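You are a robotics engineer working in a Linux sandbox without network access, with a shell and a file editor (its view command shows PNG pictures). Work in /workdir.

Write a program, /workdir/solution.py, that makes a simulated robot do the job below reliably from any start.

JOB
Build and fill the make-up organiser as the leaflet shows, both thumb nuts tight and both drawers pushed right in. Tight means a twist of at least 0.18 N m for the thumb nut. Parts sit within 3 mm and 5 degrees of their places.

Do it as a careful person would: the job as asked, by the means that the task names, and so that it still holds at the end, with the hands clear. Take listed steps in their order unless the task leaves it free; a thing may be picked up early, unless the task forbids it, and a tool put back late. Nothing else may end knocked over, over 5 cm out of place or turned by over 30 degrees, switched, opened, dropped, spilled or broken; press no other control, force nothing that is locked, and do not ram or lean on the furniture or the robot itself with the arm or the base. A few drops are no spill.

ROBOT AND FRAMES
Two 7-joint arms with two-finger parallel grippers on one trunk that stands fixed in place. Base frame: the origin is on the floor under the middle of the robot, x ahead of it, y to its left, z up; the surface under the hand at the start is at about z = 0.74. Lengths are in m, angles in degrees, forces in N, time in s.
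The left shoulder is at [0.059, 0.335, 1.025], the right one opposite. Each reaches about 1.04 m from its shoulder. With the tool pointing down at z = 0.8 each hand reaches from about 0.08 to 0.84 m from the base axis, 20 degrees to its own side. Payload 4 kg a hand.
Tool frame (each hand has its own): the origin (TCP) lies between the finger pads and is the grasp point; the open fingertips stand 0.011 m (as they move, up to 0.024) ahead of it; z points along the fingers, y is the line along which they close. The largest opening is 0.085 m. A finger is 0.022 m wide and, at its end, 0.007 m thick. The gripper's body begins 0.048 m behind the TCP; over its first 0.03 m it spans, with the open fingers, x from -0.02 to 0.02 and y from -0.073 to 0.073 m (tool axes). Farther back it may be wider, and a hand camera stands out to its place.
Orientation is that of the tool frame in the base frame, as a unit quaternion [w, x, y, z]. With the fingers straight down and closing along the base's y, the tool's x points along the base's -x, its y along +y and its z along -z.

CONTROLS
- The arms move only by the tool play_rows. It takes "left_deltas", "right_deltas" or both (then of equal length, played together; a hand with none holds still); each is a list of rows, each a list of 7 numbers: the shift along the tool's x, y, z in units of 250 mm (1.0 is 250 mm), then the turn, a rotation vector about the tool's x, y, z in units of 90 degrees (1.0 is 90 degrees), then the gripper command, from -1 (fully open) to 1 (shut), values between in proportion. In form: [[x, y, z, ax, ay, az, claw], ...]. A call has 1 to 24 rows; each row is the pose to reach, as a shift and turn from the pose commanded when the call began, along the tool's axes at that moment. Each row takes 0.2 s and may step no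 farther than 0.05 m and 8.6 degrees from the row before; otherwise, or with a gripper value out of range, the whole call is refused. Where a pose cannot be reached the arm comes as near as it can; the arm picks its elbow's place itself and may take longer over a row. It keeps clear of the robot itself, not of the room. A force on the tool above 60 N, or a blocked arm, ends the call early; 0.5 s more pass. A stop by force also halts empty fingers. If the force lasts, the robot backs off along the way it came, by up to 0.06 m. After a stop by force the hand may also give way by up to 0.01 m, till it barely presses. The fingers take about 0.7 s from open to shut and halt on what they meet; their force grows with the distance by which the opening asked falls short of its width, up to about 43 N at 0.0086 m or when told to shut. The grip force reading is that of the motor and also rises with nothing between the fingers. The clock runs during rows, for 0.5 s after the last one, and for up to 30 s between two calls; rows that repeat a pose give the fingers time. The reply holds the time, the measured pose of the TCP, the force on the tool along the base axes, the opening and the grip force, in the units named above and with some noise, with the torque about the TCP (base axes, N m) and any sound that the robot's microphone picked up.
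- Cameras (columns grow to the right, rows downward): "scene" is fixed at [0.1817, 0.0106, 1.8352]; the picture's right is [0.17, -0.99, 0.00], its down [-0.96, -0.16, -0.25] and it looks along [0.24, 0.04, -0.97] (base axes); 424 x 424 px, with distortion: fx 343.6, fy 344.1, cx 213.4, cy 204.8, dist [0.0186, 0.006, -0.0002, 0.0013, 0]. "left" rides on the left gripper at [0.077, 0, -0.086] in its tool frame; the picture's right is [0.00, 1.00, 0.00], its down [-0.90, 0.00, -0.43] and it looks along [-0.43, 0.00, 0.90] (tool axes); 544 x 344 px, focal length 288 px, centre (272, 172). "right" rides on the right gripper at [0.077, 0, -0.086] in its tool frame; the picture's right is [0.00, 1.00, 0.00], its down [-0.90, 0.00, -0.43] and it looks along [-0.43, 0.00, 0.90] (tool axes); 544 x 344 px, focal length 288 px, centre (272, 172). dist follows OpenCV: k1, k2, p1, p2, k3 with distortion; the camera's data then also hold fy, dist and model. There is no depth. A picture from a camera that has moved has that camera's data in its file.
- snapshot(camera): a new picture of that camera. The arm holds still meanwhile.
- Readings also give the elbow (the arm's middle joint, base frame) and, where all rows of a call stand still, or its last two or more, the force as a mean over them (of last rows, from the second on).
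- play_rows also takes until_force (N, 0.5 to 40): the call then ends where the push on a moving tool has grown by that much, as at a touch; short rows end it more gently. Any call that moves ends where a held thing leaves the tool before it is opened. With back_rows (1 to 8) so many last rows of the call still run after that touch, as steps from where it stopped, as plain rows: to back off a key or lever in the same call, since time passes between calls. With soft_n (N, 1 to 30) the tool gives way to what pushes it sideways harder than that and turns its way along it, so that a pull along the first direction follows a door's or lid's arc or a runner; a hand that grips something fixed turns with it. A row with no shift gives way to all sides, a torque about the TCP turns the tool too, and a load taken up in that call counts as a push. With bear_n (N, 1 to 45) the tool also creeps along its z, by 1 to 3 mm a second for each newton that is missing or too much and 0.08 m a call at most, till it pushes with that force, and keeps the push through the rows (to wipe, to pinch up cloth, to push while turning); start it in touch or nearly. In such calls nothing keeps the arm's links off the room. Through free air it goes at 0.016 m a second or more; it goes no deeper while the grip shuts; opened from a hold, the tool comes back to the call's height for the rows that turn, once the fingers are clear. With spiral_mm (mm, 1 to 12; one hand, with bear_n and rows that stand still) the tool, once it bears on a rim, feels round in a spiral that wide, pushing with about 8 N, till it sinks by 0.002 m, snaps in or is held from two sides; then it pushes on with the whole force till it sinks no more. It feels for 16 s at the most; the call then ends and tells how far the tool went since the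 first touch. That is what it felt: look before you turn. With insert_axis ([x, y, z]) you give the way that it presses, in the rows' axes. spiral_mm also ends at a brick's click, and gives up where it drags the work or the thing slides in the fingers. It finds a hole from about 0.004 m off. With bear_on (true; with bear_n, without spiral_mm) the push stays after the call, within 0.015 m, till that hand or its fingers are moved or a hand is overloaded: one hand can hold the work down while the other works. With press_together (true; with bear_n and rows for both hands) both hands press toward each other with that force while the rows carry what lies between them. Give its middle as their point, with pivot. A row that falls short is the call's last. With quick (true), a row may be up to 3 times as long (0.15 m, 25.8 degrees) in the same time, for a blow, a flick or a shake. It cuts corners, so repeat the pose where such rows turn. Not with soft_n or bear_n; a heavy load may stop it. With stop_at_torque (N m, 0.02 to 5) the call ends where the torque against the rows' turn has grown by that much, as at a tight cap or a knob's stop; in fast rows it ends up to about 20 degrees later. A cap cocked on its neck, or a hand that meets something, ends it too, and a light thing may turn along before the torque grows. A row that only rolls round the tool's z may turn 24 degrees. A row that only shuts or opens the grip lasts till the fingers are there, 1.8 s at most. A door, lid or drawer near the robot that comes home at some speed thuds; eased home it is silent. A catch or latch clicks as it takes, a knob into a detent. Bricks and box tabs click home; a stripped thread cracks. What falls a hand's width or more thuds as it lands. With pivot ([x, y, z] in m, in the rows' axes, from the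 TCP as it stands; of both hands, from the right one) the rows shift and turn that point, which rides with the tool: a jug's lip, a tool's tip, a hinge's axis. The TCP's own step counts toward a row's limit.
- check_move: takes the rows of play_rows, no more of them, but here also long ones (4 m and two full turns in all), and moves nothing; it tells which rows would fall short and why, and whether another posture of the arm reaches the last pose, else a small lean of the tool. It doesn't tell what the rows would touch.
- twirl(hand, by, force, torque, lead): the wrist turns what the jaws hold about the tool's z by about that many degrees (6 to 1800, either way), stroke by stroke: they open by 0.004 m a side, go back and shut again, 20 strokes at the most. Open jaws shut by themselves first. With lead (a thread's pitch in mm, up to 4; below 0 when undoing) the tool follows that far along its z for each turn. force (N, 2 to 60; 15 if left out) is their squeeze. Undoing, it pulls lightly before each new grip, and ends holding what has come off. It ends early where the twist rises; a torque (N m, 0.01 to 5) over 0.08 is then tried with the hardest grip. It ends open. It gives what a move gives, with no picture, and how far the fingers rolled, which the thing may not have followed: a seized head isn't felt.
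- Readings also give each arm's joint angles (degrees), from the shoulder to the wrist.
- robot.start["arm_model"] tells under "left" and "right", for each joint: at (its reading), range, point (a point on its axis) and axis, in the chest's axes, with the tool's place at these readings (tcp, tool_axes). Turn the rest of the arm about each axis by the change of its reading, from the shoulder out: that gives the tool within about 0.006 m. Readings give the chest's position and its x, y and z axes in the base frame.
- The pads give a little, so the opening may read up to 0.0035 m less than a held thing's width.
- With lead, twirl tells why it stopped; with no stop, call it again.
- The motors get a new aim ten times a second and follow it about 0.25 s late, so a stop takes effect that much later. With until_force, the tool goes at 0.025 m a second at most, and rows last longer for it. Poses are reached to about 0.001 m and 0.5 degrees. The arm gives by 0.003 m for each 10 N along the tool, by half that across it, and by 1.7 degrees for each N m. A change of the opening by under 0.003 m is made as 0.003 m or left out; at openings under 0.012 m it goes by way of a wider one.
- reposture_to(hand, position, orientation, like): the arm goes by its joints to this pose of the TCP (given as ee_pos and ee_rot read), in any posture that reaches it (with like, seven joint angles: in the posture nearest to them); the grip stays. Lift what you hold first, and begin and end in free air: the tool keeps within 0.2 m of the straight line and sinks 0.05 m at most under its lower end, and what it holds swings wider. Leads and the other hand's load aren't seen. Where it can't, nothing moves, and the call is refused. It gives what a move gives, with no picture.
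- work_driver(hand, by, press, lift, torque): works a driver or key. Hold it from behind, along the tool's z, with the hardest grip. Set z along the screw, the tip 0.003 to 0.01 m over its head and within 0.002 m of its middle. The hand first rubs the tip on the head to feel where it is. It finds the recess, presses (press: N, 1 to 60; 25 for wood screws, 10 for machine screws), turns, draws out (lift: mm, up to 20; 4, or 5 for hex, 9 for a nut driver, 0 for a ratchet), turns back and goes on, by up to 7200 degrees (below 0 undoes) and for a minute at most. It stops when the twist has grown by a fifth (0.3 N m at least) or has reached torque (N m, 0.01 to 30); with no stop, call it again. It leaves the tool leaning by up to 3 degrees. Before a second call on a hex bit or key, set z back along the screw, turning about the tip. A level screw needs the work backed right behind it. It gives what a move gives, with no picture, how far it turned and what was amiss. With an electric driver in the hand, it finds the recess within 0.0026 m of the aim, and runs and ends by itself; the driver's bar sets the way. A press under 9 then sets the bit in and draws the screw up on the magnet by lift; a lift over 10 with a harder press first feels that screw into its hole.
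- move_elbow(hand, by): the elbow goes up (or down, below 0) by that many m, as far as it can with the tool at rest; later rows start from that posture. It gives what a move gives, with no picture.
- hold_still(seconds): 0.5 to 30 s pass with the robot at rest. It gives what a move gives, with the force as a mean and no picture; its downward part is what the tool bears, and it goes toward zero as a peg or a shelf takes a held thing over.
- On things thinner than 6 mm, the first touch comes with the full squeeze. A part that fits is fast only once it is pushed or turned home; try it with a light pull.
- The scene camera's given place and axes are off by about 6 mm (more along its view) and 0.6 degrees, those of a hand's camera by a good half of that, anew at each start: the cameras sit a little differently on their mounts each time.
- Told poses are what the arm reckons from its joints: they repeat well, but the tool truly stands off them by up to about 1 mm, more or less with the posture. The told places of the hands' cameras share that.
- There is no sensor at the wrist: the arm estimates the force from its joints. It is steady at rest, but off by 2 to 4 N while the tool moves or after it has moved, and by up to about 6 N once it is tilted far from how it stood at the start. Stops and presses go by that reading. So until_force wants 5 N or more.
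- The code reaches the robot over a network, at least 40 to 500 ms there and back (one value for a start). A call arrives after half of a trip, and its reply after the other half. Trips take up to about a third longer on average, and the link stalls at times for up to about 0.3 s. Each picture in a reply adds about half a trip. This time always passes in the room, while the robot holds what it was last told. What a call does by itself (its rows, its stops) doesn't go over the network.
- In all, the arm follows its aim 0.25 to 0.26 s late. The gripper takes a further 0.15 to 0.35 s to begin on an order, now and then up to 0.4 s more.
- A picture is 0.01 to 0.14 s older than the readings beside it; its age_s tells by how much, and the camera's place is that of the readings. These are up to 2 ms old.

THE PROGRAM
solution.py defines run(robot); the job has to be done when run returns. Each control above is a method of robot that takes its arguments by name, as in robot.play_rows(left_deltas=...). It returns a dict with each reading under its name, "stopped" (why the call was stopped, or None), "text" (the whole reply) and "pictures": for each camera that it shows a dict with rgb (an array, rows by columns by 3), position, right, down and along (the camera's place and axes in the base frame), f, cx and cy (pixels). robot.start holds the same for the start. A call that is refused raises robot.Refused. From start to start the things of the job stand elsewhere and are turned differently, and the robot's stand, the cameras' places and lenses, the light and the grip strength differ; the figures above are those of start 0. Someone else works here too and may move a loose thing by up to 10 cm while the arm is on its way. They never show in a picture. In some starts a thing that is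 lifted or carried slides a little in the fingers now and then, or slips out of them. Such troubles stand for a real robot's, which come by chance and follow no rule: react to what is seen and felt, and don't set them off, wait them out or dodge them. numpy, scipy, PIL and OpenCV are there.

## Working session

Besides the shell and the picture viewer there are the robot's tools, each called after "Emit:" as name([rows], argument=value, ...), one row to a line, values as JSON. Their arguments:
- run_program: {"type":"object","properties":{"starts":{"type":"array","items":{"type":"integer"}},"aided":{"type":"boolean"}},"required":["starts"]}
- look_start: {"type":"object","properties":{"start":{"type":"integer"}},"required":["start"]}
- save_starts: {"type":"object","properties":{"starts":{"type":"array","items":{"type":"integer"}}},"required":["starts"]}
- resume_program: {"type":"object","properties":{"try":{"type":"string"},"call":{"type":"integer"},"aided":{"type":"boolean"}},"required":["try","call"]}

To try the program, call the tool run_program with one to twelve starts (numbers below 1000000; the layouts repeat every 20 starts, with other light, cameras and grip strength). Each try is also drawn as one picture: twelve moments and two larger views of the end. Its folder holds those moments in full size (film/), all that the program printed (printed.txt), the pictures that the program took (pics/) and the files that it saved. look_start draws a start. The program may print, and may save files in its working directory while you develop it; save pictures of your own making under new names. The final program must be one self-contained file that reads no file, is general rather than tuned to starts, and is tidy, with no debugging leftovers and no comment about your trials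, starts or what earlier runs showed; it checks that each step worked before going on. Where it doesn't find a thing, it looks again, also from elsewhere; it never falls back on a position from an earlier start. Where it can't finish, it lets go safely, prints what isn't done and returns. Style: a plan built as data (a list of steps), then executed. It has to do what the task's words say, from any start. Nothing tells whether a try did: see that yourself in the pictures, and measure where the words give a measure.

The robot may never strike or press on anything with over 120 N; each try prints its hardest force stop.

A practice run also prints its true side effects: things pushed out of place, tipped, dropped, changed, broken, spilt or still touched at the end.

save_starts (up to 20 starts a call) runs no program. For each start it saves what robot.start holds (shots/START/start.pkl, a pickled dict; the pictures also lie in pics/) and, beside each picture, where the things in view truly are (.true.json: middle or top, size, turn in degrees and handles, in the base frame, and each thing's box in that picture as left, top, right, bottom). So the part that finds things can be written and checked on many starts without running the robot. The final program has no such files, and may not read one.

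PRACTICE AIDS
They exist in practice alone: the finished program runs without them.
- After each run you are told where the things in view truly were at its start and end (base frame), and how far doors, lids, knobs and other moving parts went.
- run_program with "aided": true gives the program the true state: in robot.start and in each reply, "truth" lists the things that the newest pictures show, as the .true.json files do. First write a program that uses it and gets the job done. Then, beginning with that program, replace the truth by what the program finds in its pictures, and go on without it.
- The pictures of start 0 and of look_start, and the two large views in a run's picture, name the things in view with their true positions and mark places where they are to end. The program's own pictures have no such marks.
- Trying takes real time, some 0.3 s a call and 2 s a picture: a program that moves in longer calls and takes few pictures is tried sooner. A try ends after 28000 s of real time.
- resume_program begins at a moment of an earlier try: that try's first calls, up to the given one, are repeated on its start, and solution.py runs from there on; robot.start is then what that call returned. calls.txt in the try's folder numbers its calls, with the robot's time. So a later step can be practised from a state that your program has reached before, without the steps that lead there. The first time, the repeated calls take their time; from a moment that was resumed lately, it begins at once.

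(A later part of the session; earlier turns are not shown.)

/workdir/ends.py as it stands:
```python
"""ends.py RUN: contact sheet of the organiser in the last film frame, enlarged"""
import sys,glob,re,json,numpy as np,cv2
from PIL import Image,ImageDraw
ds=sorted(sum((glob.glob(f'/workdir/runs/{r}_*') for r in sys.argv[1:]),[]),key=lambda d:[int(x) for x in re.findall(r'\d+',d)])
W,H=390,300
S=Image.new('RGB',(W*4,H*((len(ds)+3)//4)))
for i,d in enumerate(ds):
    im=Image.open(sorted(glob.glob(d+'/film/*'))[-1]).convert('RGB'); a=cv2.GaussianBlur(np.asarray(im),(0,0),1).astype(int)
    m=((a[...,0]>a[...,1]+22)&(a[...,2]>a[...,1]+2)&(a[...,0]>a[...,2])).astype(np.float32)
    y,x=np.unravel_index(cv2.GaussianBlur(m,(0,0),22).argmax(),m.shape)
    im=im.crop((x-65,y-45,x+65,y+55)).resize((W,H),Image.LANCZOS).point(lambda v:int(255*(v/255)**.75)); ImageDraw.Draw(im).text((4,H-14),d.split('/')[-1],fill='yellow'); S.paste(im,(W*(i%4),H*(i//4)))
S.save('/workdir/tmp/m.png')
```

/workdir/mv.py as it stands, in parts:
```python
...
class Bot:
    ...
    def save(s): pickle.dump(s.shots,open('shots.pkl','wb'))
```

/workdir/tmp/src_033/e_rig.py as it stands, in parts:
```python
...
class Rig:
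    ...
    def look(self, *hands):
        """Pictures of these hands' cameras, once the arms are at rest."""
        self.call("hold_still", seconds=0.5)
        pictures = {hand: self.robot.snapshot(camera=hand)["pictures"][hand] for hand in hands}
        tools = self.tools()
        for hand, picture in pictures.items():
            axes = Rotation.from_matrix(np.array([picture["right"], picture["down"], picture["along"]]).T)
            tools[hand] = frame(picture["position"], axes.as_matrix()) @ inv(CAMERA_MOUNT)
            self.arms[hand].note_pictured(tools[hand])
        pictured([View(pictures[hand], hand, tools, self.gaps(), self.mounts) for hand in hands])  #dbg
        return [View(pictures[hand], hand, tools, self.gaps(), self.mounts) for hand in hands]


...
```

Emit:
run_program(starts=[40,41,42,46,51,52,33,54,55,56,37,58])

```text
start 40: the program ran to its end; ended at 1697 s after 680 calls; force stops 0; side effects: none; picture: runs/033_start40/film.png
truly, at the start (base frame, m): organiser base middle [0.516, 0.152, 0.777], turned -72.0 degrees; stepped wall panel middle [0.53, 0.519, 0.789], turned -92.0 degrees; stepped wall panel middle [0.528, 0.477, 0.789], turned -92.0 degrees; stepped wall panel middle [0.526, 0.435, 0.789], turned -92.0 degrees; stepped wall panel middle [0.525, 0.393, 0.789], turned -92.0 degrees; slotted divider middle [0.401, -0.083, 0.785], turned 174.0 degrees; mirror panel middle [0.397, -0.127, 0.837], turned 174.0 degrees; deck board middle [0.322, 0.13, 0.753], turned -89.0 degrees; small drawer middle [0.305, 0.366, 0.759], turned -179.0 degrees; brush cup middle [0.581, -0.343, 0.789], turned 154.0 degrees; small drawer middle [0.341, 0.492, 0.759], turned -13.0 degrees; brush cup middle [0.682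, -0.169, 0.789], turned 88.0 degrees; lipstick middle [0.442, -0.344, 0.781], turned -57.0 degrees; lipstick middle [0.415, -0.219, 0.781], turned -77.0 degrees; lipstick middle [0.485, -0.287, 0.781], turned -112.0 degrees; thumb nut middle [0.35, -0.268, 0.746], turned -3.0 degrees
truly, at the end (base frame, m): organiser base middle [0.516, 0.152, 0.777], turned -72.0 degrees; stepped wall panel middle [0.478, 0.275, 0.79], turned -73.0 degrees; stepped wall panel middle [0.504, 0.193, 0.79], turned -73.0 degrees; stepped wall panel middle [0.53, 0.112, 0.79], turned -72.0 degrees; stepped wall panel middle [0.556, 0.03, 0.79], turned -72.0 degrees; slotted divider middle [0.524, 0.154, 0.793], turned -72.0 degrees; mirror panel middle [0.565, 0.168, 0.845], turned -72.0 degrees; deck board middle [0.486, 0.143, 0.799], turned -72.0 degrees; brush cup middle [0.57, 0.079, 0.805], turned 108.0 degrees; small drawer middle [0.46, 0.225, 0.775], turned -72.0 degrees; brush cup middle [0.517, 0.243, 0.805], turned 107.0 degrees; lipstick middle [0.478, 0.169, 0.789], turned 18.0 degrees; lipstick middle [0.486, 0.143, 0.789], turned -72.0 degrees; lipstick middle [0.495, 0.118, 0.789], turned -72.0 degrees; thumb nut middle [0.44, 0.288, 0.808], turned 28.0 degrees; panel rack middle [0.526, 0.456, 0.754], turned -92.0 degrees

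start 41: the program ran to its end; ended at 1502 s after 698 calls; force stops 0; side effects: none; picture: runs/033_start41/film.png
truly, at the start (base frame, m): organiser base middle [0.599, 0.084, 0.777], turned 105.0 degrees; stepped wall panel middle [0.648, 0.439, 0.789], turned -118.0 degrees; stepped wall panel middle [0.628, 0.402, 0.789], turned -118.0 degrees; stepped wall panel middle [0.608, 0.365, 0.789], turned -118.0 degrees; stepped wall panel middle [0.588, 0.328, 0.789], turned -118.0 degrees; slotted divider middle [0.516, -0.144, 0.785], turned 176.0 degrees; mirror panel middle [0.513, -0.188, 0.837], turned 176.0 degrees; deck board middle [0.395, 0.11, 0.753], turned -85.0 degrees; small drawer middle [0.453, 0.369, 0.759], turned -154.0 degrees; brush cup middle [0.437, -0.275, 0.789], turned -94.0 degrees; small drawer middle [0.412, 0.506, 0.759], turned -35.0 degrees; brush cup middle [0.639, -0.262, 0.789], turned -158.0 degrees; lipstick middle [0.582, -0.354, 0.781], turned -108.0 degrees; lipstick middle [0.549, -0.286, 0.781], turned -87.0 degrees; lipstick middle [0.448, -0.342, 0.781], turned -86.0 degrees; thumb nut middle [0.378, -0.237, 0.746], turned 46.0 degrees
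truly, at the end (base frame, m): organiser base middle [0.599, 0.084, 0.777], turned 105.0 degrees; stepped wall panel middle [0.632, -0.041, 0.79], turned 106.0 degrees; stepped wall panel middle [0.609, 0.042, 0.79], turned 106.0 degrees; stepped wall panel middle [0.587, 0.125, 0.79], turned 106.0 degrees; stepped wall panel middle [0.564, 0.208, 0.79], turned 106.0 degrees; slotted divider middle [0.591, 0.082, 0.793], turned 105.0 degrees; mirror panel middle [0.549, 0.07, 0.845], turned 105.0 degrees; deck board middle [0.629, 0.093, 0.799], turned -75.0 degrees; small drawer middle [0.652, 0.009, 0.775], turned 105.0 degrees; brush cup middle [0.593, -0.006, 0.805], turned -75.0 degrees; small drawer middle [0.606, 0.176, 0.775], turned 105.0 degrees; brush cup middle [0.547, 0.158, 0.805], turned -75.0 degrees; lipstick middle [0.636, 0.067, 0.789], turned -75.0 degrees; lipstick middle [0.629, 0.092, 0.789], turned -75.0 degrees; lipstick middle [0.622, 0.119, 0.789], turned -74.0 degrees; thumb nut middle [0.669, -0.054, 0.808], turned 41.0 degrees

start 42: the program ran to its end; ended at 1457 s after 707 calls; force stops 0; side effects: none; picture: runs/033_start42/film.png
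truly, at the start (base frame, m): organiser base middle [0.532, 0.052, 0.777], turned -90.0 degrees; stepped wall panel middle [0.631, 0.476, 0.789], turned -81.0 degrees; stepped wall panel middle [0.637, 0.435, 0.789], turned -81.0 degrees; stepped wall panel middle [0.644, 0.393, 0.789], turned -81.0 degrees; stepped wall panel middle [0.65, 0.352, 0.789], turned -81.0 degrees; slotted divider middle [0.5, -0.153, 0.785], turned -180.0 degrees; mirror panel middle [0.5, -0.197, 0.837], turned -180.0 degrees; deck board middle [0.335, 0.126, 0.753], turned -89.0 degrees; small drawer middle [0.496, 0.343, 0.759], turned -49.0 degrees; brush cup middle [0.702, -0.27, 0.789], turned -32.0 degrees; small drawer middle [0.357, 0.433, 0.759], turned 150.0 degrees; brush cup middle [0.514, -0.288, 0.789], turned -27.0 degrees; lipstick middle [0.367, -0.343, 0.781], turned -64.0 degrees; lipstick middle [0.41, -0.241, 0.781], turned -86.0 degrees; lipstick middle [0.489, -0.359, 0.781], turned -86.0 degrees; thumb nut middle [0.343, -0.238, 0.746], turned -25.0 degrees
truly, at the end (base frame, m): organiser base middle [0.532, 0.052, 0.777], turned -90.0 degrees; stepped wall panel middle [0.534, 0.181, 0.79], turned -90.0 degrees; stepped wall panel middle [0.533, 0.095, 0.79], turned -90.0 degrees; stepped wall panel middle [0.533, 0.009, 0.79], turned -90.0 degrees; stepped wall panel middle [0.532, -0.077, 0.79], turned -91.0 degrees; slotted divider middle [0.54, 0.052, 0.794], turned 90.0 degrees; mirror panel middle [0.584, 0.052, 0.845], turned -90.0 degrees; deck board middle [0.501, 0.052, 0.799], turned 89.0 degrees; brush cup middle [0.562, -0.033, 0.805], turned -91.0 degrees; brush cup middle [0.563, 0.138, 0.805], turned -90.0 degrees; lipstick middle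 [0.501, 0.079, 0.789], turned 0.0 degrees; lipstick middle [0.501, 0.052, 0.789], turned -90.0 degrees; lipstick middle [0.501, 0.025, 0.789], turned 0.0 degrees; thumb nut middle [0.502, 0.204, 0.808], turned 4.0 degrees; thumb nut middle [0.5, -0.1, 0.808], turned -86.0 degrees

start 46: the program ran to its end; ended at 1559 s after 714 calls; force stops 0; side effects: none; picture: runs/033_start46/film.png
truly, at the start (base frame, m): organiser base middle [0.686, 0.127, 0.777], turned -82.0 degrees; stepped wall panel middle [0.652, 0.489, 0.789], turned -99.0 degrees; stepped wall panel middle [0.646, 0.447, 0.789], turned -99.0 degrees; stepped wall panel middle [0.639, 0.406, 0.789], turned -99.0 degrees; stepped wall panel middle [0.632, 0.365, 0.789], turned -99.0 degrees; slotted divider middle [0.644, -0.104, 0.785], turned 173.0 degrees; mirror panel middle [0.639, -0.147, 0.837], turned 173.0 degrees; deck board middle [0.516, 0.115, 0.753], turned -97.0 degrees; small drawer middle [0.51, 0.447, 0.759], turned -15.0 degrees; brush cup middle [0.505, -0.418, 0.789], turned -24.0 degrees; small drawer middle [0.59, 0.606, 0.759], turned -150.0 degrees; brush cup middle [0.771, -0.318, 0.789], turned -121.0 degrees; lipstick middle [0.513, -0.288, 0.781], turned -70.0 degrees; lipstick middle [0.591, -0.213, 0.781], turned -104.0 degrees; lipstick middle [0.613, -0.296, 0.781], turned -68.0 degrees; thumb nut middle [0.662, -0.23, 0.746], turned 114.0 degrees
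truly, at the end (base frame, m): organiser base middle [0.686, 0.127, 0.777], turned -82.0 degrees; stepped wall panel middle [0.669, 0.255, 0.79], turned -82.0 degrees; stepped wall panel middle [0.681, 0.17, 0.79], turned -82.0 degrees; stepped wall panel middle [0.693, 0.085, 0.79], turned -82.0 degrees; stepped wall panel middle [0.705, 0.0, 0.79], turned -82.0 degrees; slotted divider middle [0.694, 0.128, 0.794], turned 98.0 degrees; mirror panel middle [0.737, 0.135, 0.845], turned -82.0 degrees; deck board middle [0.655, 0.123, 0.799], turned -82.0 degrees; small drawer middle [0.667, 0.037, 0.775], turned -82.0 degrees; brush cup middle [0.704, 0.217, 0.805], turned -82.0 degrees; small drawer middle [0.643, 0.209, 0.775], turned -82.0 degrees; brush cup middle [0.727, 0.047, 0.805], turned -82.0 degrees; lipstick middle [0.651, 0.15, 0.789], turned 8.0 degrees; lipstick middle [0.654, 0.123, 0.789], turned -82.0 degrees; lipstick middle [0.658, 0.097, 0.789], turned -82.0 degrees; thumb nut middle [0.676, -0.028, 0.808], turned 107.0 degrees

start 51: the program ran to its end; ended at 1433 s after 669 calls; force stops 0; side effects: none; picture: runs/033_start51/film.png
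truly, at the start (base frame, m): organiser base middle [0.474, 0.161, 0.777], turned -95.0 degrees; stepped wall panel middle [0.497, 0.524, 0.789], turned -92.0 degrees; stepped wall panel middle [0.495, 0.482, 0.789], turned -92.0 degrees; stepped wall panel middle [0.494, 0.44, 0.789], turned -92.0 degrees; stepped wall panel middle [0.492, 0.398, 0.789], turned -92.0 degrees; slotted divider middle [0.473, -0.075, 0.785], turned -177.0 degrees; mirror panel middle [0.476, -0.118, 0.837], turned -177.0 degrees; deck board middle [0.297, 0.176, 0.753], turned -89.0 degrees; small drawer middle [0.336, 0.439, 0.759], turned 179.0 degrees; brush cup middle [0.637, -0.299, 0.789], turned 127.0 degrees; small drawer middle [0.515, 0.65, 0.759], turned 158.0 degrees; brush cup middle [0.73, -0.173, 0.789], turned 164.0 degrees; lipstick middle [0.349, -0.268, 0.781], turned -72.0 degrees; lipstick middle [0.377, -0.183, 0.781], turned -85.0 degrees; lipstick middle [0.423, -0.305, 0.781], turned -77.0 degrees; thumb nut middle [0.275, -0.045, 0.746], turned 130.0 degrees
truly, at the end (base frame, m): organiser base middle [0.474, 0.161, 0.777], turned -95.0 degrees; stepped wall panel middle [0.487, 0.289, 0.79], turned -96.0 degrees; stepped wall panel middle [0.479, 0.204, 0.79], turned -96.0 degrees; stepped wall panel middle [0.471, 0.118, 0.79], turned -96.0 degrees; stepped wall panel middle [0.463, 0.032, 0.79], turned -96.0 degrees; slotted divider middle [0.482, 0.16, 0.794], turned -95.0 degrees; mirror panel middle [0.526, 0.156, 0.845], turned -95.0 degrees; deck board middle [0.443, 0.164, 0.799], turned -95.0 degrees; small drawer middle [0.435, 0.078, 0.775], turned -95.0 degrees; brush cup middle [0.511, 0.244, 0.805], turned 85.0 degrees; small drawer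 middle [0.451, 0.25, 0.775], turned -95.0 degrees; brush cup middle [0.496, 0.073, 0.805], turned -96.0 degrees; lipstick middle [0.445, 0.191, 0.789], turned -6.0 degrees; lipstick middle [0.443, 0.164, 0.789], turned -95.0 degrees; lipstick middle [0.441, 0.137, 0.789], turned -5.0 degrees; thumb nut middle [0.457, 0.315, 0.808], turned 159.0 degrees

start 52: the program ran to its end; ended at 1913 s after 825 calls; force stops 0; side effects: none; picture: runs/033_start52/film.png
truly, at the start (base frame, m): organiser base middle [0.596, 0.194, 0.777], turned -89.0 degrees; stepped wall panel middle [0.633, 0.534, 0.789], turned -84.0 degrees; stepped wall panel middle [0.637, 0.493, 0.789], turned -84.0 degrees; stepped wall panel middle [0.641, 0.451, 0.789], turned -84.0 degrees; stepped wall panel middle [0.646, 0.409, 0.789], turned -84.0 degrees; slotted divider middle [0.578, -0.072, 0.785], turned 175.0 degrees; mirror panel middle [0.574, -0.116, 0.837], turned 175.0 degrees; deck board middle [0.339, 0.132, 0.753], turned -95.0 degrees; small drawer middle [0.413, 0.376, 0.759], turned 123.0 degrees; brush cup middle [0.457, 0.075, 0.789], turned -45.0 degrees; small drawer middle [0.6, 0.634, 0.759], turned -176.0 degrees; brush cup middle [0.552, -0.229, 0.789], turned -130.0 degrees; lipstick middle [0.403, -0.175, 0.781], turned -71.0 degrees; lipstick middle [0.449, -0.168, 0.781], turned -88.0 degrees; lipstick middle [0.437, -0.237, 0.781], turned -87.0 degrees; thumb nut middle [0.35, -0.172, 0.746], turned -14.0 degrees
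truly, at the end (base frame, m): organiser base middle [0.596, 0.194, 0.777], turned -89.0 degrees; stepped wall panel middle [0.595, 0.323, 0.79], turned -89.0 degrees; stepped wall panel middle [0.597, 0.237, 0.79], turned -89.0 degrees; stepped wall panel middle [0.598, 0.151, 0.79], turned -89.0 degrees; stepped wall panel middle [0.6, 0.065, 0.79], turned -89.0 degrees; slotted divider middle [0.605, 0.195, 0.794], turned -89.0 degrees; mirror panel middle [0.649, 0.196, 0.845], turned -89.0 degrees; deck board middle [0.565, 0.194, 0.799], turned 91.0 degrees; small drawer middle [0.567, 0.108, 0.775], turned -89.0 degrees; brush cup middle [0.625, 0.282, 0.805], turned 91.0 degrees; small drawer middle [0.564, 0.28, 0.775], turned -89.0 degrees; brush cup middle [0.628, 0.109, 0.805], turned -89.0 degrees; lipstick middle [0.565, 0.22, 0.789], turned 1.0 degrees; lipstick middle [0.565, 0.194, 0.789], turned -89.0 degrees; lipstick middle [0.566, 0.167, 0.789], turned -89.0 degrees; thumb nut middle [0.562, 0.345, 0.808], turned 33.0 degrees

start 33: the program ran to its end; ended at 1653 s after 748 calls; force stops 0; side effects: none; picture: runs/033_start33/film.png
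truly, at the start (base frame, m): organiser base middle [0.517, 0.116, 0.777], turned -83.0 degrees; stepped wall panel middle [0.57, 0.494, 0.789], turned -58.0 degrees; stepped wall panel middle [0.593, 0.458, 0.789], turned -58.0 degrees; stepped wall panel middle [0.615, 0.423, 0.789], turned -58.0 degrees; stepped wall panel middle [0.638, 0.387, 0.789], turned -58.0 degrees; slotted divider middle [0.5, -0.103, 0.785], turned -180.0 degrees; mirror panel middle [0.5, -0.147, 0.837], turned -180.0 degrees; deck board middle [0.345, 0.131, 0.753], turned -93.0 degrees; small drawer middle [0.35, 0.422, 0.759], turned -9.0 degrees; brush cup middle [0.544, -0.263, 0.789], turned 126.0 degrees; small drawer middle [0.433, 0.615, 0.759], turned -120.0 degrees; brush cup middle [0.539, -0.394, 0.789], turned -93.0 degrees; lipstick middle [0.408, -0.339, 0.781], turned -73.0 degrees; lipstick middle [0.439, -0.213, 0.781], turned -101.0 degrees; lipstick middle [0.442, -0.297, 0.781], turned -62.0 degrees; thumb nut middle [0.321, -0.155, 0.746], turned 128.0 degrees
truly, at the end (base frame, m): organiser base middle [0.517, 0.116, 0.777], turned -83.0 degrees; stepped wall panel middle [0.502, 0.244, 0.79], turned -83.0 degrees; stepped wall panel middle [0.513, 0.159, 0.79], turned -83.0 degrees; stepped wall panel middle [0.523, 0.074, 0.79], turned -83.0 degrees; stepped wall panel middle [0.533, -0.012, 0.79], turned -83.0 degrees; slotted divider middle [0.525, 0.117, 0.794], turned 97.0 degrees; mirror panel middle [0.568, 0.122, 0.845], turned -83.0 degrees; deck board middle [0.485, 0.113, 0.799], turned -83.0 degrees; brush cup middle [0.557, 0.034, 0.805], turned 97.0 degrees; small drawer middle [0.476, 0.198, 0.775], turned -83.0 degrees; brush cup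 middle [0.537, 0.205, 0.805], turned -83.0 degrees; lipstick middle [0.483, 0.139, 0.789], turned 7.0 degrees; lipstick middle [0.486, 0.113, 0.789], turned -83.0 degrees; lipstick middle [0.489, 0.086, 0.789], turned 7.0 degrees; thumb nut middle [0.468, 0.263, 0.808], turned 41.0 degrees; thumb nut middle [0.504, -0.038, 0.808], turned -84.0 degrees

start 54: the program ran to its end; ended at 3746 s after 1311 calls; force stops 0; side effects: none; picture: runs/033_start54/film.png
truly, at the start (base frame, m): organiser base middle [0.582, 0.089, 0.777], turned -89.0 degrees; stepped wall panel middle [0.642, 0.489, 0.789], turned -106.0 degrees; stepped wall panel middle [0.63, 0.448, 0.789], turned -106.0 degrees; stepped wall panel middle [0.619, 0.408, 0.789], turned -106.0 degrees; stepped wall panel middle [0.607, 0.368, 0.789], turned -106.0 degrees; slotted divider middle [0.557, -0.14, 0.785], turned 176.0 degrees; mirror panel middle [0.554, -0.184, 0.837], turned 176.0 degrees; deck board middle [0.413, 0.083, 0.753], turned -87.0 degrees; small drawer middle [0.464, 0.391, 0.759], turned 22.0 degrees; brush cup middle [0.544, -0.349, 0.789], turned 72.0 degrees; small drawer middle [0.417, 0.523, 0.759], turned 46.0 degrees; brush cup middle [0.827, -0.123, 0.789], turned 19.0 degrees; lipstick middle [0.452, -0.261, 0.781], turned -113.0 degrees; lipstick middle [0.577, -0.254, 0.781], turned -118.0 degrees; lipstick middle [0.621, -0.354, 0.781], turned -83.0 degrees; thumb nut middle [0.623, -0.257, 0.746], turned 125.0 degrees
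truly, at the end (base frame, m): organiser base middle [0.582, 0.089, 0.777], turned -89.0 degrees; stepped wall panel middle [0.58, 0.218, 0.79], turned -89.0 degrees; stepped wall panel middle [0.582, 0.132, 0.79], turned -89.0 degrees; stepped wall panel middle [0.584, 0.046, 0.79], turned -89.0 degrees; stepped wall panel middle [0.586, -0.04, 0.79], turned -89.0 degrees; slotted divider middle [0.59, 0.089, 0.793], turned 91.0 degrees; mirror panel middle [0.634, 0.09, 0.845], turned -89.0 degrees; deck board middle [0.551, 0.089, 0.799], turned -89.0 degrees; small drawer middle [0.464, 0.391, 0.759], turned 22.0 degrees; brush cup middle [0.544, -0.349, 0.789], turned 72.0 degrees; small drawer middle [0.417, 0.523, 0.759], turned 46.0 degrees; brush cup middle [0.827, -0.123, 0.789], turned 19.0 degrees; lipstick middle [0.452, -0.261, 0.781], turned -113.0 degrees; lipstick middle [0.577, -0.254, 0.781], turned -118.0 degrees; lipstick middle [0.621, -0.354, 0.781], turned -83.0 degrees; thumb nut middle [0.547, 0.24, 0.808], turned 59.0 degrees
Stopped: the nut is nowhere to be seen. Not done: thumb nut 2, drawer 1, drawer 2, cup 1, cup 2, red lipstick, orange lipstick, black lipstick

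start 55: the program ran to its end; ended at 2056 s after 925 calls; force stops 0; side effects: none; picture: runs/033_start55/film.png
truly, at the start (base frame, m): organiser base middle [0.668, -0.037, 0.777], turned 85.0 degrees; stepped wall panel middle [0.7, 0.335, 0.789], turned -65.0 degrees; stepped wall panel middle [0.718, 0.297, 0.789], turned -65.0 degrees; stepped wall panel middle [0.736, 0.258, 0.789], turned -65.0 degrees; stepped wall panel middle [0.754, 0.22, 0.789], turned -65.0 degrees; slotted divider middle [0.602, -0.258, 0.785], turned -180.0 degrees; mirror panel middle [0.602, -0.302, 0.837], turned -180.0 degrees; deck board middle [0.451, -0.035, 0.753], turned -83.0 degrees; small drawer middle [0.531, 0.284, 0.759], turned -103.0 degrees; brush cup middle [0.561, -0.514, 0.789], turned 20.0 degrees; small drawer middle [0.474, 0.433, 0.759], turned -76.0 degrees; brush cup middle [0.837, -0.502, 0.789], turned 110.0 degrees; lipstick middle [0.433, -0.39, 0.781], turned -53.0 degrees; lipstick middle [0.503, -0.369, 0.781], turned -83.0 degrees; lipstick middle [0.465, -0.337, 0.781], turned -66.0 degrees; thumb nut middle [0.591, -0.386, 0.746], turned -24.0 degrees
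truly, at the end (base frame, m): organiser base middle [0.668, -0.037, 0.777], turned 85.0 degrees; stepped wall panel middle [0.664, -0.08, 0.79], turned 86.0 degrees; stepped wall panel middle [0.67, 0.006, 0.79], turned 86.0 degrees; stepped wall panel middle [0.657, -0.166, 0.79], turned 86.0 degrees; stepped wall panel middle [0.677, 0.091, 0.79], turned 86.0 degrees; slotted divider middle [0.66, -0.037, 0.793], turned 86.0 degrees; mirror panel middle [0.616, -0.034, 0.845], turned 86.0 degrees; deck board middle [0.699, -0.04, 0.799], turned -95.0 degrees; small drawer middle [0.706, 0.047, 0.775], turned 86.0 degrees; brush cup middle [0.632, -0.121, 0.805], turned 85.0 degrees; brush cup middle [0.643, 0.051, 0.805], turned 86.0 degrees; lipstick middle [0.697, -0.067, 0.789], turned -4.0 degrees; lipstick middle [0.699, -0.039, 0.789], turned -94.0 degrees; lipstick middle [0.701, -0.013, 0.789], turned -95.0 degrees; thumb nut middle [0.687, -0.191, 0.808], turned -5.0 degrees; thumb nut middle [0.711, 0.112, 0.808], turned -85.0 degrees

start 56: the program ran to its end; ended at 1397 s after 662 calls; force stops 0; side effects: none; picture: runs/033_start56/film.png
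truly, at the start (base frame, m): organiser base middle [0.559, 0.081, 0.777], turned -95.0 degrees; stepped wall panel middle [0.658, 0.426, 0.789], turned -93.0 degrees; stepped wall panel middle [0.656, 0.384, 0.789], turned -93.0 degrees; stepped wall panel middle [0.654, 0.342, 0.789], turned -93.0 degrees; stepped wall panel middle [0.652, 0.3, 0.789], turned -93.0 degrees; slotted divider middle [0.504, -0.168, 0.785], turned -180.0 degrees; mirror panel middle [0.504, -0.212, 0.837], turned -180.0 degrees; deck board middle [0.413, 0.067, 0.753], turned -92.0 degrees; small drawer middle [0.391, 0.362, 0.759], turned 161.0 degrees; brush cup middle [0.71, -0.303, 0.789], turned 99.0 degrees; small drawer middle [0.457, 0.477, 0.759], turned -56.0 degrees; brush cup middle [0.391, -0.476, 0.789], turned 94.0 degrees; lipstick middle [0.542, -0.384, 0.781], turned -82.0 degrees; lipstick middle [0.51, -0.283, 0.781], turned -67.0 degrees; lipstick middle [0.559, -0.318, 0.781], turned -73.0 degrees; thumb nut middle [0.327, -0.215, 0.746], turned 175.0 degrees
truly, at the end (base frame, m): organiser base middle [0.559, 0.081, 0.777], turned -95.0 degrees; stepped wall panel middle [0.572, 0.21, 0.79], turned -95.0 degrees; stepped wall panel middle [0.564, 0.124, 0.79], turned -95.0 degrees; stepped wall panel middle [0.556, 0.039, 0.79], turned -95.0 degrees; stepped wall panel middle [0.549, -0.048, 0.79], turned -95.0 degrees; slotted divider middle [0.568, 0.081, 0.793], turned 85.0 degrees; mirror panel middle [0.611, 0.077, 0.845], turned -95.0 degrees; deck board middle [0.528, 0.084, 0.799], turned -95.0 degrees; small drawer middle [0.521, -0.001, 0.775], turned -95.0 degrees; brush cup middle [0.582, -0.008, 0.805], turned 85.0 degrees; small drawer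 middle [0.536, 0.17, 0.775], turned -95.0 degrees; brush cup middle [0.597, 0.164, 0.805], turned 85.0 degrees; lipstick middle [0.531, 0.111, 0.789], turned -5.0 degrees; lipstick middle [0.529, 0.084, 0.789], turned -5.0 degrees; lipstick middle [0.526, 0.057, 0.789], turned -5.0 degrees; thumb nut middle [0.542, 0.236, 0.808], turned -151.0 degrees

start 37: the program ran to its end; ended at 1592 s after 688 calls; force stops 0; side effects: none; picture: runs/033_start37/film.png
truly, at the start (base frame, m): organiser base middle [0.461, 0.042, 0.777], turned -93.0 degrees; stepped wall panel middle [0.487, 0.439, 0.789], turned -73.0 degrees; stepped wall panel middle [0.499, 0.399, 0.789], turned -73.0 degrees; stepped wall panel middle [0.511, 0.359, 0.789], turned -73.0 degrees; stepped wall panel middle [0.524, 0.318, 0.789], turned -73.0 degrees; slotted divider middle [0.349, -0.194, 0.785], turned 173.0 degrees; mirror panel middle [0.343, -0.238, 0.837], turned 173.0 degrees; deck board middle [0.25, 0.036, 0.753], turned -92.0 degrees; small drawer middle [0.284, 0.3, 0.759], turned 101.0 degrees; brush cup middle [0.389, -0.549, 0.789], turned -3.0 degrees; small drawer middle [0.332, 0.429, 0.759], turned -102.0 degrees; brush cup middle [0.556, -0.438, 0.789], turned -73.0 degrees; lipstick middle [0.465, -0.427, 0.781], turned -122.0 degrees; lipstick middle [0.267, -0.304, 0.781], turned -58.0 degrees; lipstick middle [0.4, -0.325, 0.781], turned -74.0 degrees; thumb nut middle [0.271, -0.379, 0.746], turned 180.0 degrees
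truly, at the end (base frame, m): organiser base middle [0.461, 0.042, 0.777], turned -93.0 degrees; stepped wall panel middle [0.469, 0.171, 0.79], turned -94.0 degrees; stepped wall panel middle [0.464, 0.085, 0.79], turned -94.0 degrees; stepped wall panel middle [0.46, -0.001, 0.79], turned -94.0 degrees; stepped wall panel middle [0.455, -0.087, 0.79], turned -94.0 degrees; slotted divider middle [0.469, 0.041, 0.793], turned 87.0 degrees; mirror panel middle [0.513, 0.039, 0.845], turned -93.0 degrees; deck board middle [0.43, 0.045, 0.799], turned -93.0 degrees; small drawer middle [0.425, -0.042, 0.775], turned -93.0 degrees; brush cup middle [0.495, 0.127, 0.805], turned 86.0 degrees; small drawer middle [0.435, 0.13, 0.775], turned -93.0 degrees; brush cup middle [0.486, -0.047, 0.805], turned -94.0 degrees; lipstick middle [0.431, 0.071, 0.789], turned -3.0 degrees; lipstick middle [0.429, 0.044, 0.789], turned -3.0 degrees; lipstick middle [0.429, 0.017, 0.789], turned -3.0 degrees; thumb nut middle [0.421, -0.108, 0.808], turned 159.0 degrees

start 58: the program ran to its end; ended at 1515 s after 687 calls; force stops 0; side effects: none; picture: runs/033_start58/film.png
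truly, at the start (base frame, m): organiser base middle [0.568, 0.033, 0.777], turned -93.0 degrees; stepped wall panel middle [0.666, 0.434, 0.789], turned -89.0 degrees; stepped wall panel middle [0.667, 0.392, 0.789], turned -89.0 degrees; stepped wall panel middle [0.668, 0.35, 0.789], turned -89.0 degrees; stepped wall panel middle [0.669, 0.308, 0.789], turned -89.0 degrees; slotted divider middle [0.513, -0.197, 0.785], turned 173.0 degrees; mirror panel middle [0.508, -0.24, 0.837], turned 173.0 degrees; deck board middle [0.442, 0.038, 0.753], turned -90.0 degrees; small drawer middle [0.504, 0.314, 0.759], turned -85.0 degrees; brush cup middle [0.601, -0.327, 0.789], turned -78.0 degrees; small drawer middle [0.432, 0.462, 0.759], turned 18.0 degrees; brush cup middle [0.691, 0.051, 0.789], turned 81.0 degrees; lipstick middle [0.381, -0.304, 0.781], turned -76.0 degrees; lipstick middle [0.545, -0.362, 0.781], turned -120.0 degrees; lipstick middle [0.555, -0.403, 0.781], turned -75.0 degrees; thumb nut middle [0.441, -0.317, 0.746], turned 70.0 degrees
truly, at the end (base frame, m): organiser base middle [0.568, 0.033, 0.777], turned -93.0 degrees; stepped wall panel middle [0.576, 0.162, 0.79], turned -93.0 degrees; stepped wall panel middle [0.571, 0.076, 0.79], turned -93.0 degrees; stepped wall panel middle [0.567, -0.01, 0.79], turned -93.0 degrees; stepped wall panel middle [0.563, -0.096, 0.79], turned -93.0 degrees; slotted divider middle [0.576, 0.033, 0.794], turned 87.0 degrees; mirror panel middle [0.62, 0.031, 0.845], turned -93.0 degrees; deck board middle [0.537, 0.035, 0.799], turned -93.0 degrees; small drawer middle [0.542, 0.12, 0.775], turned -93.0 degrees; brush cup middle [0.603, 0.119, 0.805], turned -93.0 degrees; small drawer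 middle [0.533, -0.051, 0.775], turned -93.0 degrees; brush cup middle [0.595, -0.054, 0.805], turned 87.0 degrees; lipstick middle [0.539, 0.062, 0.789], turned -3.0 degrees; lipstick middle [0.537, 0.035, 0.789], turned -93.0 degrees; lipstick middle [0.536, 0.008, 0.789], turned -3.0 degrees; thumb nut middle [0.544, 0.187, 0.808], turned 103.0 degrees
```

```bash
cd /workdir && python ends.py 033; ls runs/033_start54 runs/033_start54/pics | head -30; wc -l runs/033_start54/calls.txt; head -5 runs/033_start54/calls.txt | cut -c1-300
```

```text
runs/033_start54:
calls.txt
film
film.png
pics
printed.txt
solution.py

runs/033_start54/pics:
000_left.json
000_left.png
000_right.json
000_right.png
000_scene.json
000_scene.png
010_left.json
010_left.png
014_left.json
014_left.png
019_left.json
019_left.png
024_left.json
024_left.png
029_left.json
029_left.png
033_left.json
033_left.png
038_right.json
038_right.png
042_right.json
1311 runs/033_start54/calls.txt
1 5.8 s play_rows
2 11.0 s reposture_to
3 14.8 s play_rows
4 19.8 s reposture_to
5 22.7 s play_rows
```

View /workdir/tmp/m.png

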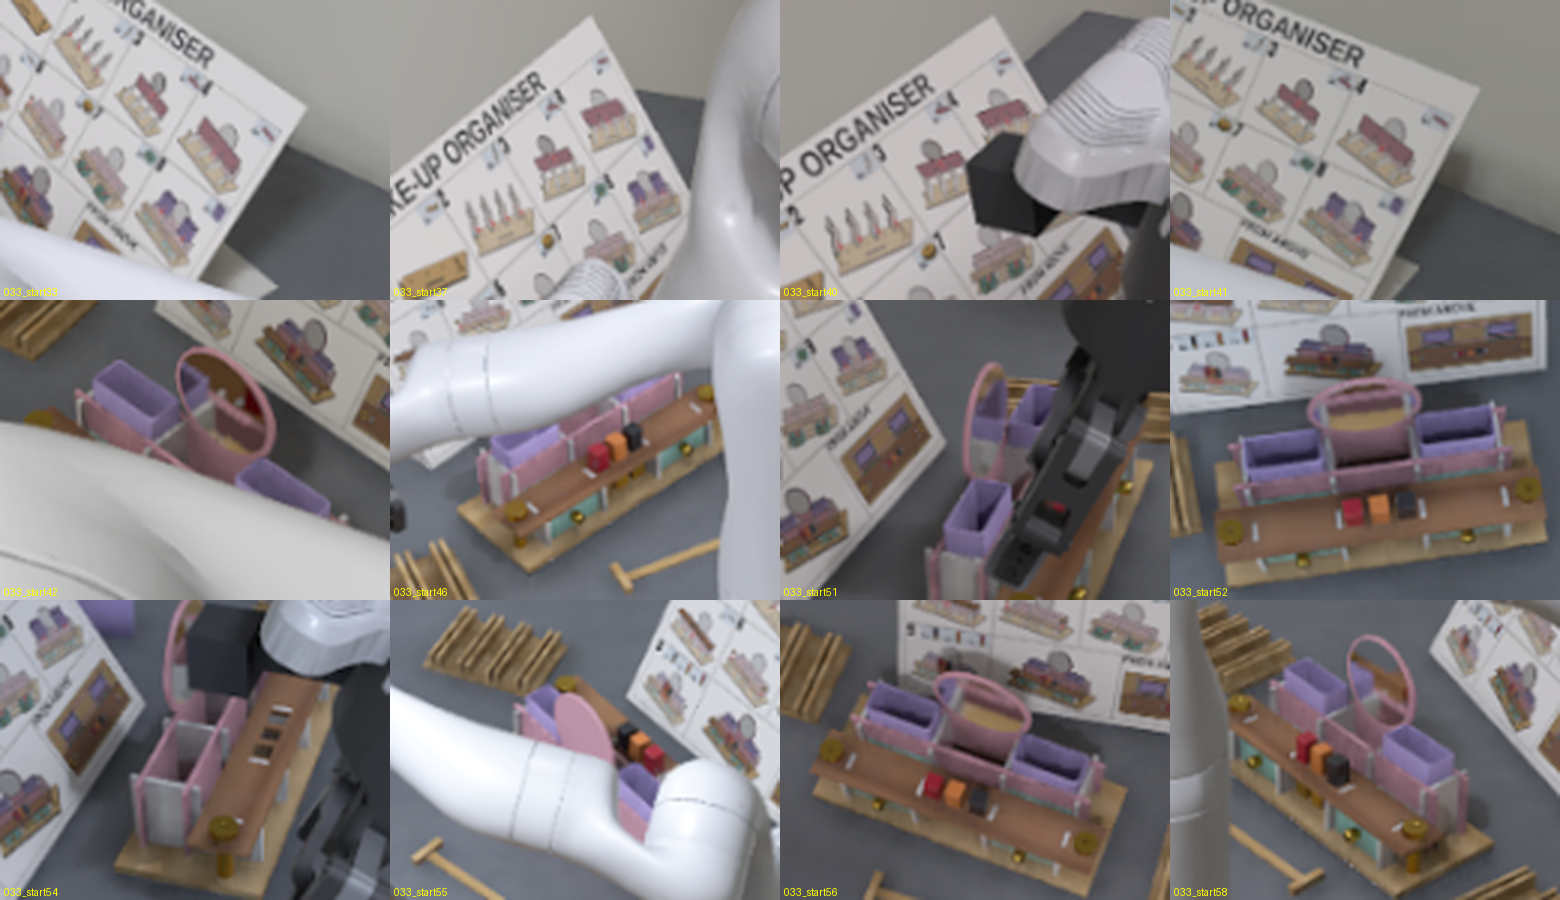

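View /workdir/runs/033_start54/film.png

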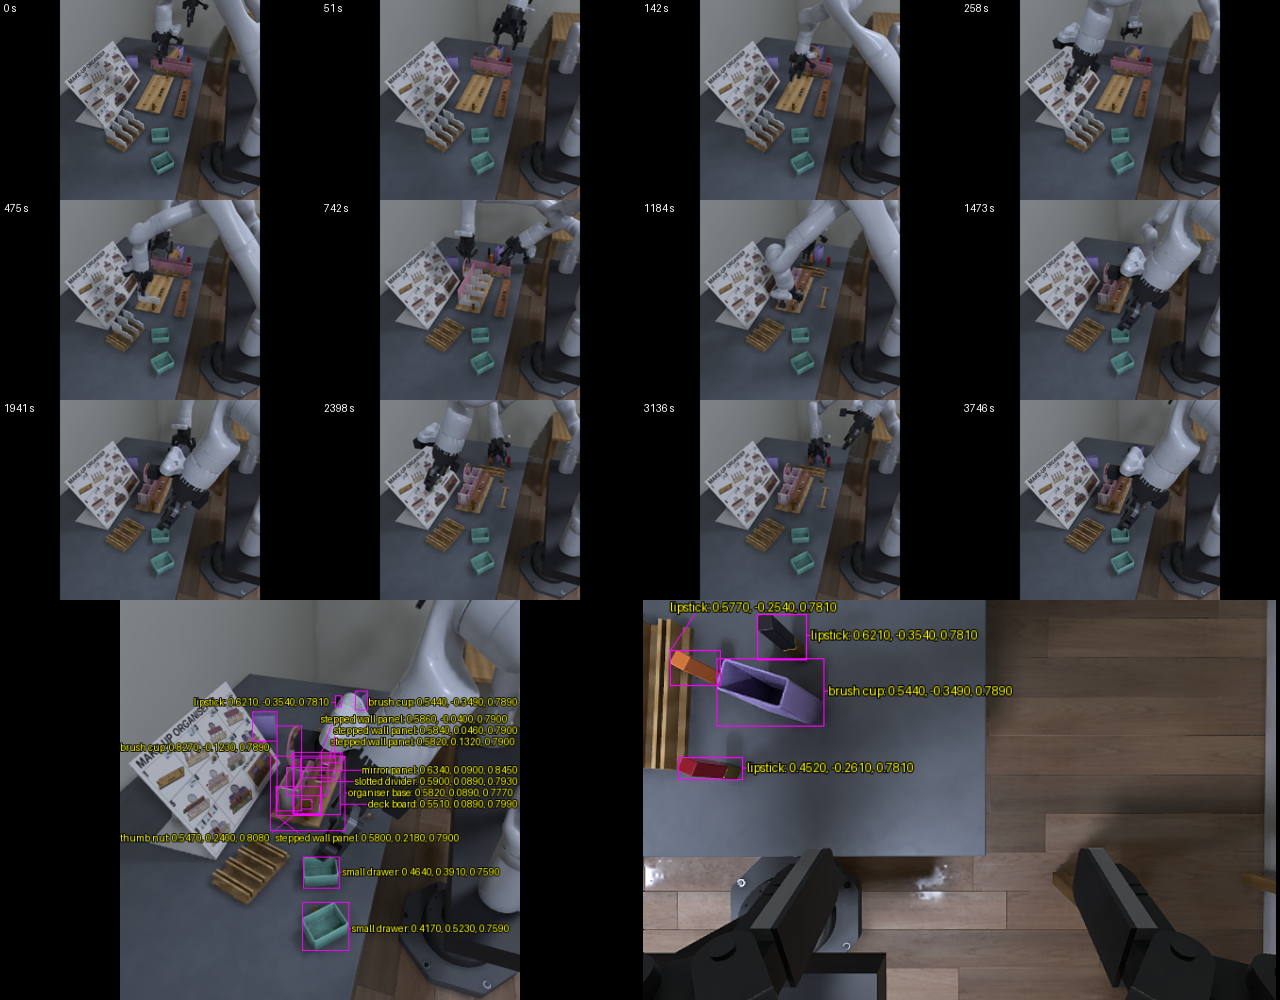

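```bash
cd /workdir && awk '$2>1150 && $2<1500' runs/033_start54/calls.txt | cut -c1-130 | awk '{printf "%s | ", $0} END {print ""}' | sed 's/play_rows/pr/g; s/hold_still/hs/g; s/snapshot/SN/g' | fold -w 220; ls runs/033_start54/pics | grep png | tr '\n' ' ' | fold -w 220; cat ends2.py
```

```text
433 1152.6 s pr | 434 1155.7 s pr | 435 1156.8 s hs | 436 1157.0 s SN | 437 1157.2 s SN | 438 1163.5 s pr | 439 1164.7 s hs | 440 1164.9 s SN | 441 1165.2 s SN | 442 1171.1 s pr | 443 1174.5 s pr | 444 1175.9 s hs | 445 
1176.1 s SN | 446 1176.5 s SN | 447 1183.7 s pr | 448 1188.4 s pr | 449 1190.1 s pr | 450 1191.3 s hs | 451 1191.5 s SN | 452 1192.6 s pr | 453 1195.1 s pr | 454 1196.3 s hs | 455 1196.4 s SN | 456 1198.6 s pr | 457 1199
.9 s pr | 458 1201.8 s pr | 459 1203.0 s hs | 460 1203.2 s SN | 461 1208.8 s pr | 462 1211.3 s pr | 463 1212.5 s hs | 464 1212.6 s SN | 465 1213.7 s pr | 466 1216.6 s pr | 467 1217.9 s pr | 468 1220.6 s pr | 469 1226.0 s
 pr | 470 1227.8 s pr | 471 1229.1 s pr | 472 1234.6 s pr | 473 1236.9 s pr | 474 1238.0 s hs | 475 1238.2 s SN | 476 1243.9 s pr | 477 1245.2 s pr | 478 1246.6 s pr | 479 1250.6 s pr | 480 1252.0 s hs | 481 1252.2 s SN 
| 482 1257.1 s pr | 483 1258.6 s pr | 484 1259.8 s hs | 485 1260.0 s SN | 486 1264.7 s pr | 487 1266.4 s pr | 488 1267.6 s hs | 489 1267.8 s SN | 490 1284.1 s pr | 491 1285.3 s hs | 492 1285.4 s SN | 493 1290.3 s pr | 49
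4 1291.7 s pr | 495 1292.9 s hs | 496 1293.1 s SN | 497 1325.8 s pr | 498 1328.1 s pr | 499 1329.3 s hs | 500 1329.5 s SN | 501 1331.9 s pr | 502 1333.1 s hs | 503 1333.2 s SN | 504 1336.2 s pr | 505 1337.4 s hs | 506 13
37.6 s SN | 507 1340.1 s pr | 508 1341.8 s move_elbow | 509 1342.9 s hs | 510 1343.1 s SN | 511 1347.9 s pr | 512 1349.9 s pr | 513 1351.1 s hs | 514 1351.3 s SN | 515 1354.2 s pr | 516 1355.4 s hs | 517 1355.5 s SN | 51
8 1360.1 s pr | 519 1364.9 s pr | 520 1366.4 s pr | 521 1367.5 s hs | 522 1367.7 s SN | 523 1370.1 s pr | 524 1371.3 s hs | 525 1371.4 s SN | 526 1374.4 s pr | 527 1375.6 s hs | 528 1375.8 s SN | 529 1378.9 s pr | 530 13
80.1 s hs | 531 1380.3 s SN | 532 1385.1 s pr | 533 1387.7 s pr | 534 1388.8 s hs | 535 1389.0 s SN | 536 1391.8 s pr | 537 1393.0 s hs | 538 1393.2 s SN | 539 1397.8 s pr | 540 1429.3 s pr | 541 1433.2 s pr | 542 1434.4
 s hs | 543 1434.5 s SN | 544 1435.7 s pr | 545 1438.2 s pr | 546 1439.3 s hs | 547 1439.5 s SN | 548 1441.1 s pr | 549 1442.5 s pr | 550 1444.4 s pr | 551 1445.6 s hs | 552 1445.7 s SN | 553 1451.2 s pr | 554 1452.3 s p
r | 555 1453.4 s hs | 556 1453.6 s SN | 557 1454.6 s pr | 558 1456.6 s pr | 559 1473.2 s pr | 560 1474.9 s pr | 561 1477.5 s pr | 562 1482.8 s pr | 563 1484.8 s pr | 564 1489.7 s pr | 565 1490.8 s pr | 566 1492.0 s hs | 
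567 1492.1 s SN | 568 1493.3 s pr | 569 1495.8 s pr | 570 1497.0 s hs | 571 1497.1 s SN | 572 1498.8 s pr | 
000_left.png 000_right.png 000_scene.png 010_left.png 014_left.png 019_left.png 024_left.png 029_left.png 033_left.png 038_right.png 042_right.png 047_right.png 052_right.png 061_right.png 065_right.png 070_left.png 075_
left.png 080_left.png 086_right.png 092_right.png 096_right.png 1002_right.png 1006_right.png 1010_right.png 1013_right.png 1017_right.png 1020_left.png 1023_left.png 1027_left.png 102_right.png 1031_left.png 1035_left.p
ng 1038_left.png 1043_right.png 1046_right.png 1049_right.png 1052_right.png 1057_right.png 1062_right.png 1066_right.png 106_right.png 1070_right.png 1074_right.png 1077_right.png 1081_right.png 1084_left.png 1087_left.
png 1091_left.png 1095_left.png 1099_left.png 1102_left.png 1108_right.png 110_right.png 1111_right.png 1114_right.png 1117_right.png 1122_right.png 1126_right.png 1130_right.png 1134_right.png 1138_right.png 1141_right.
png 1145_right.png 1148_left.png 1151_left.png 1156_left.png 115_right.png 1160_left.png 1164_left.png 1167_left.png 1172_right.png 1175_right.png 1178_right.png 1181_right.png 1186_right.png 1190_right.png 1194_right.pn
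g 1198_right.png 119_right.png 1202_right.png 1205_right.png 1209_right.png 1213_left.png 1216_left.png 1220_left.png 1223_left.png 1227_left.png 1230_left.png 1235_right.png 1238_right.png 123_left.png 1241_right.png 12
44_right.png 1249_right.png 1253_right.png 1257_right.png 1261_right.png 1265_right.png 1268_right.png 126_left.png 1272_right.png 1276_left.png 1279_left.png 1283_left.png 1287_left.png 1291_left.png 1294_left.png 1299_
right.png 1302_right.png 1305_right.png 1308_right.png 130_left.png 1313_right.png 1317_right.png 1321_right.png 1325_right.png 1329_right.png 1332_right.png 1336_right.png 1340_left.png 1343_left.png 1347_left.png 1350_
left.png 1354_left.png 1357_left.png 135_left.png 1362_right.png 1365_right.png 1368_right.png 1371_right.png 1376_right.png 1380_right.png 139_left.png 143_left.png 147_right.png 150_right.png 154_right.png 157_right.pn
g 162_right.png 167_right.png 172_left.png 177_left.png 183_right.png 187_right.png 192_left.png 196_left.png 200_left.png 205_right.png 206_left.png 209_right.png 210_left.png 215_right.png 216_left.png 219_left.png 224
_left.png 228_left.png 233_right.png 234_left.png 236_right.png 237_left.png 240_right.png 241_left.png 247_right.png 248_left.png 251_left.png 255_left.png 259_left.png 265_right.png 266_left.png 268_right.png 269_left.
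png 272_right.png 273_left.png 281_right.png 282_left.png 285_left.png 289_left.png 293_left.png 298_right.png 300_left.png 302_right.png 303_left.png 306_right.png 307_left.png 312_right.png 313_left.png 317_left.png 32
2_right.png 326_right.png 330_right.png 336_left.png 337_right.png 340_left.png 341_right.png 344_left.png 345_right.png 348_left.png 349_right.png 356_left.png 357_right.png 364_left.png 365_right.png 371_left.png 372_r
ight.png 379_left.png 380_right.png 386_left.png 387_right.png 392_left.png 393_right.png 397_right.png 401_right.png 405_right.png 414_left.png 415_right.png 418_left.png 419_right.png 422_left.png 423_right.png 429_lef
t.png 430_right.png 435_left.png 436_right.png 443_left.png 444_right.png 451_left.png 455_left.png 460_left.png 467_right.png 468_left.png 472_right.png 473_left.png 476_right.png 477_left.png 480_right.png 481_left.png
 485_right.png 486_left.png 489_right.png 490_left.png 494_right.png 495_left.png 501_right.png 505_right.png 510_right.png 514_right.png 525_left.png 532_right.png 536_right.png 540_right.png 543_right.png 547_right.png
 552_left.png 555_left.png 558_left.png 562_left.png 566_left.png 569_left.png 574_right.png 577_right.png 580_right.png 583_right.png 587_right.png 590_right.png 596_right.png 600_right.png 605_right.png 609_right.png 6
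21_left.png 625_left.png 630_left.png 635_right.png 636_left.png 639_right.png 640_left.png 643_right.png 644_left.png 653_left.png 657_left.png 662_left.png 666_left.png 669_left.png 673_right.png 677_right.png 681_righ
t.png 684_right.png 688_right.png 693_left.png 696_left.png 700_left.png 704_left.png 708_left.png 715_left.png 720_right.png 723_right.png 726_right.png 730_right.png 734_right.png 737_right.png 742_right.png 746_right.
png 750_right.png 753_right.png 757_right.png 760_left.png 763_left.png 767_left.png 770_left.png 774_left.png 777_left.png 783_right.png 786_right.png 790_right.png 794_right.png 798_right.png 801_right.png 805_right.pn
g 809_right.png 813_right.png 817_right.png 821_right.png 824_left.png 827_left.png 831_left.png 834_left.png 839_left.png 846_left.png 851_right.png 854_right.png 857_right.png 861_right.png 868_right.png 871_right.png 
875_right.png 879_right.png 883_right.png 886_right.png 890_right.png 894_left.png 897_left.png 900_left.png 904_left.png 908_left.png 911_left.png 916_right.png 919_right.png 922_right.png 926_right.png 930_right.png 93
3_right.png 937_right.png 941_right.png 945_right.png 949_right.png 953_right.png 956_left.png 959_left.png 963_left.png 967_left.png 971_left.png 974_left.png 979_right.png 982_right.png 985_right.png 988_right.png 993_
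right.png 997_right.png """ends2.py RUN_startN...: the last pictures the program took"""
import sys,glob,re
from PIL import Image,ImageDraw
n=4; W,H=408,258
ds=sum((sorted(glob.glob(f'/workdir/runs/{r}')) for r in sys.argv[1:]),[])
S=Image.new('RGB',(W*n,H*len(ds)))
for i,d in enumerate(ds):
    ps=sorted(glob.glob(d+'/pics/*.png'),key=lambda p:int(re.findall(r'\d+',p.split('/')[-1])[0]))
    for j,p in enumerate(ps[-n:]):
        im=Image.open(p).convert('RGB').resize((W,H),Image.LANCZOS); ImageDraw.Draw(im).text((4,H-14),d.split('/')[-1]+' '+p.split('/')[-1],fill='yellow'); S.paste(im,(W*j,H*i))
S.save('/workdir/tmp/m.png')
```

```bash
cd /workdir && cat > pp.py <<'EOF'
"""pp.py RUN_startN from to [cols] [scale]: program pictures in a range"""
import sys,glob,re
from PIL import Image,ImageDraw
d='/workdir/runs/'+sys.argv[1]; a,b=int(sys.argv[2]),int(sys.argv[3]); n=int(sys.argv[4]) if len(sys.argv)>4 else 4; s=float(sys.argv[5]) if len(sys.argv)>5 else .75
W,H=int(544*s),int(344*s)
num=lambda p:int(re.findall(r'\d+',p.split('/')[-1])[0])
ps=[p for p in sorted(glob.glob(d+'/pics/*.png'),key=num) if a<=num(p)<=b]
S=Image.new('RGB',(W*n,H*((len(ps)+n-1)//n)))
for j,p in enumerate(ps):
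    im=Image.open(p).convert('RGB').resize((W,H),Image.LANCZOS); ImageDraw.Draw(im).text((4,H-14),p.split('/')[-1],fill='yellow'); S.paste(im,(W*(j%n),H*(j//n)))
S.save('/workdir/tmp/m.png')
EOF
grep -n twirl runs/033_start54/calls.txt; cat runs/033_start54/pics/451_left.json | head -c 600; python pp.py 033_start54 501 590
```

```text
596:596 1585.1 s twirl
600:600 1647.5 s twirl
604:604 1709.5 s twirl
608:608 1735.1 s twirl
{"position": [0.3983, 0.367, 0.8687], "right": [0.998, 0.0641, 0.0031], "down": [0.0429, -0.7023, 0.7105], "along": [0.0478, -0.709, -0.7037], "f": 288.3, "cx": 272.0, "cy": 172.0, "age_s": 0.099}
```

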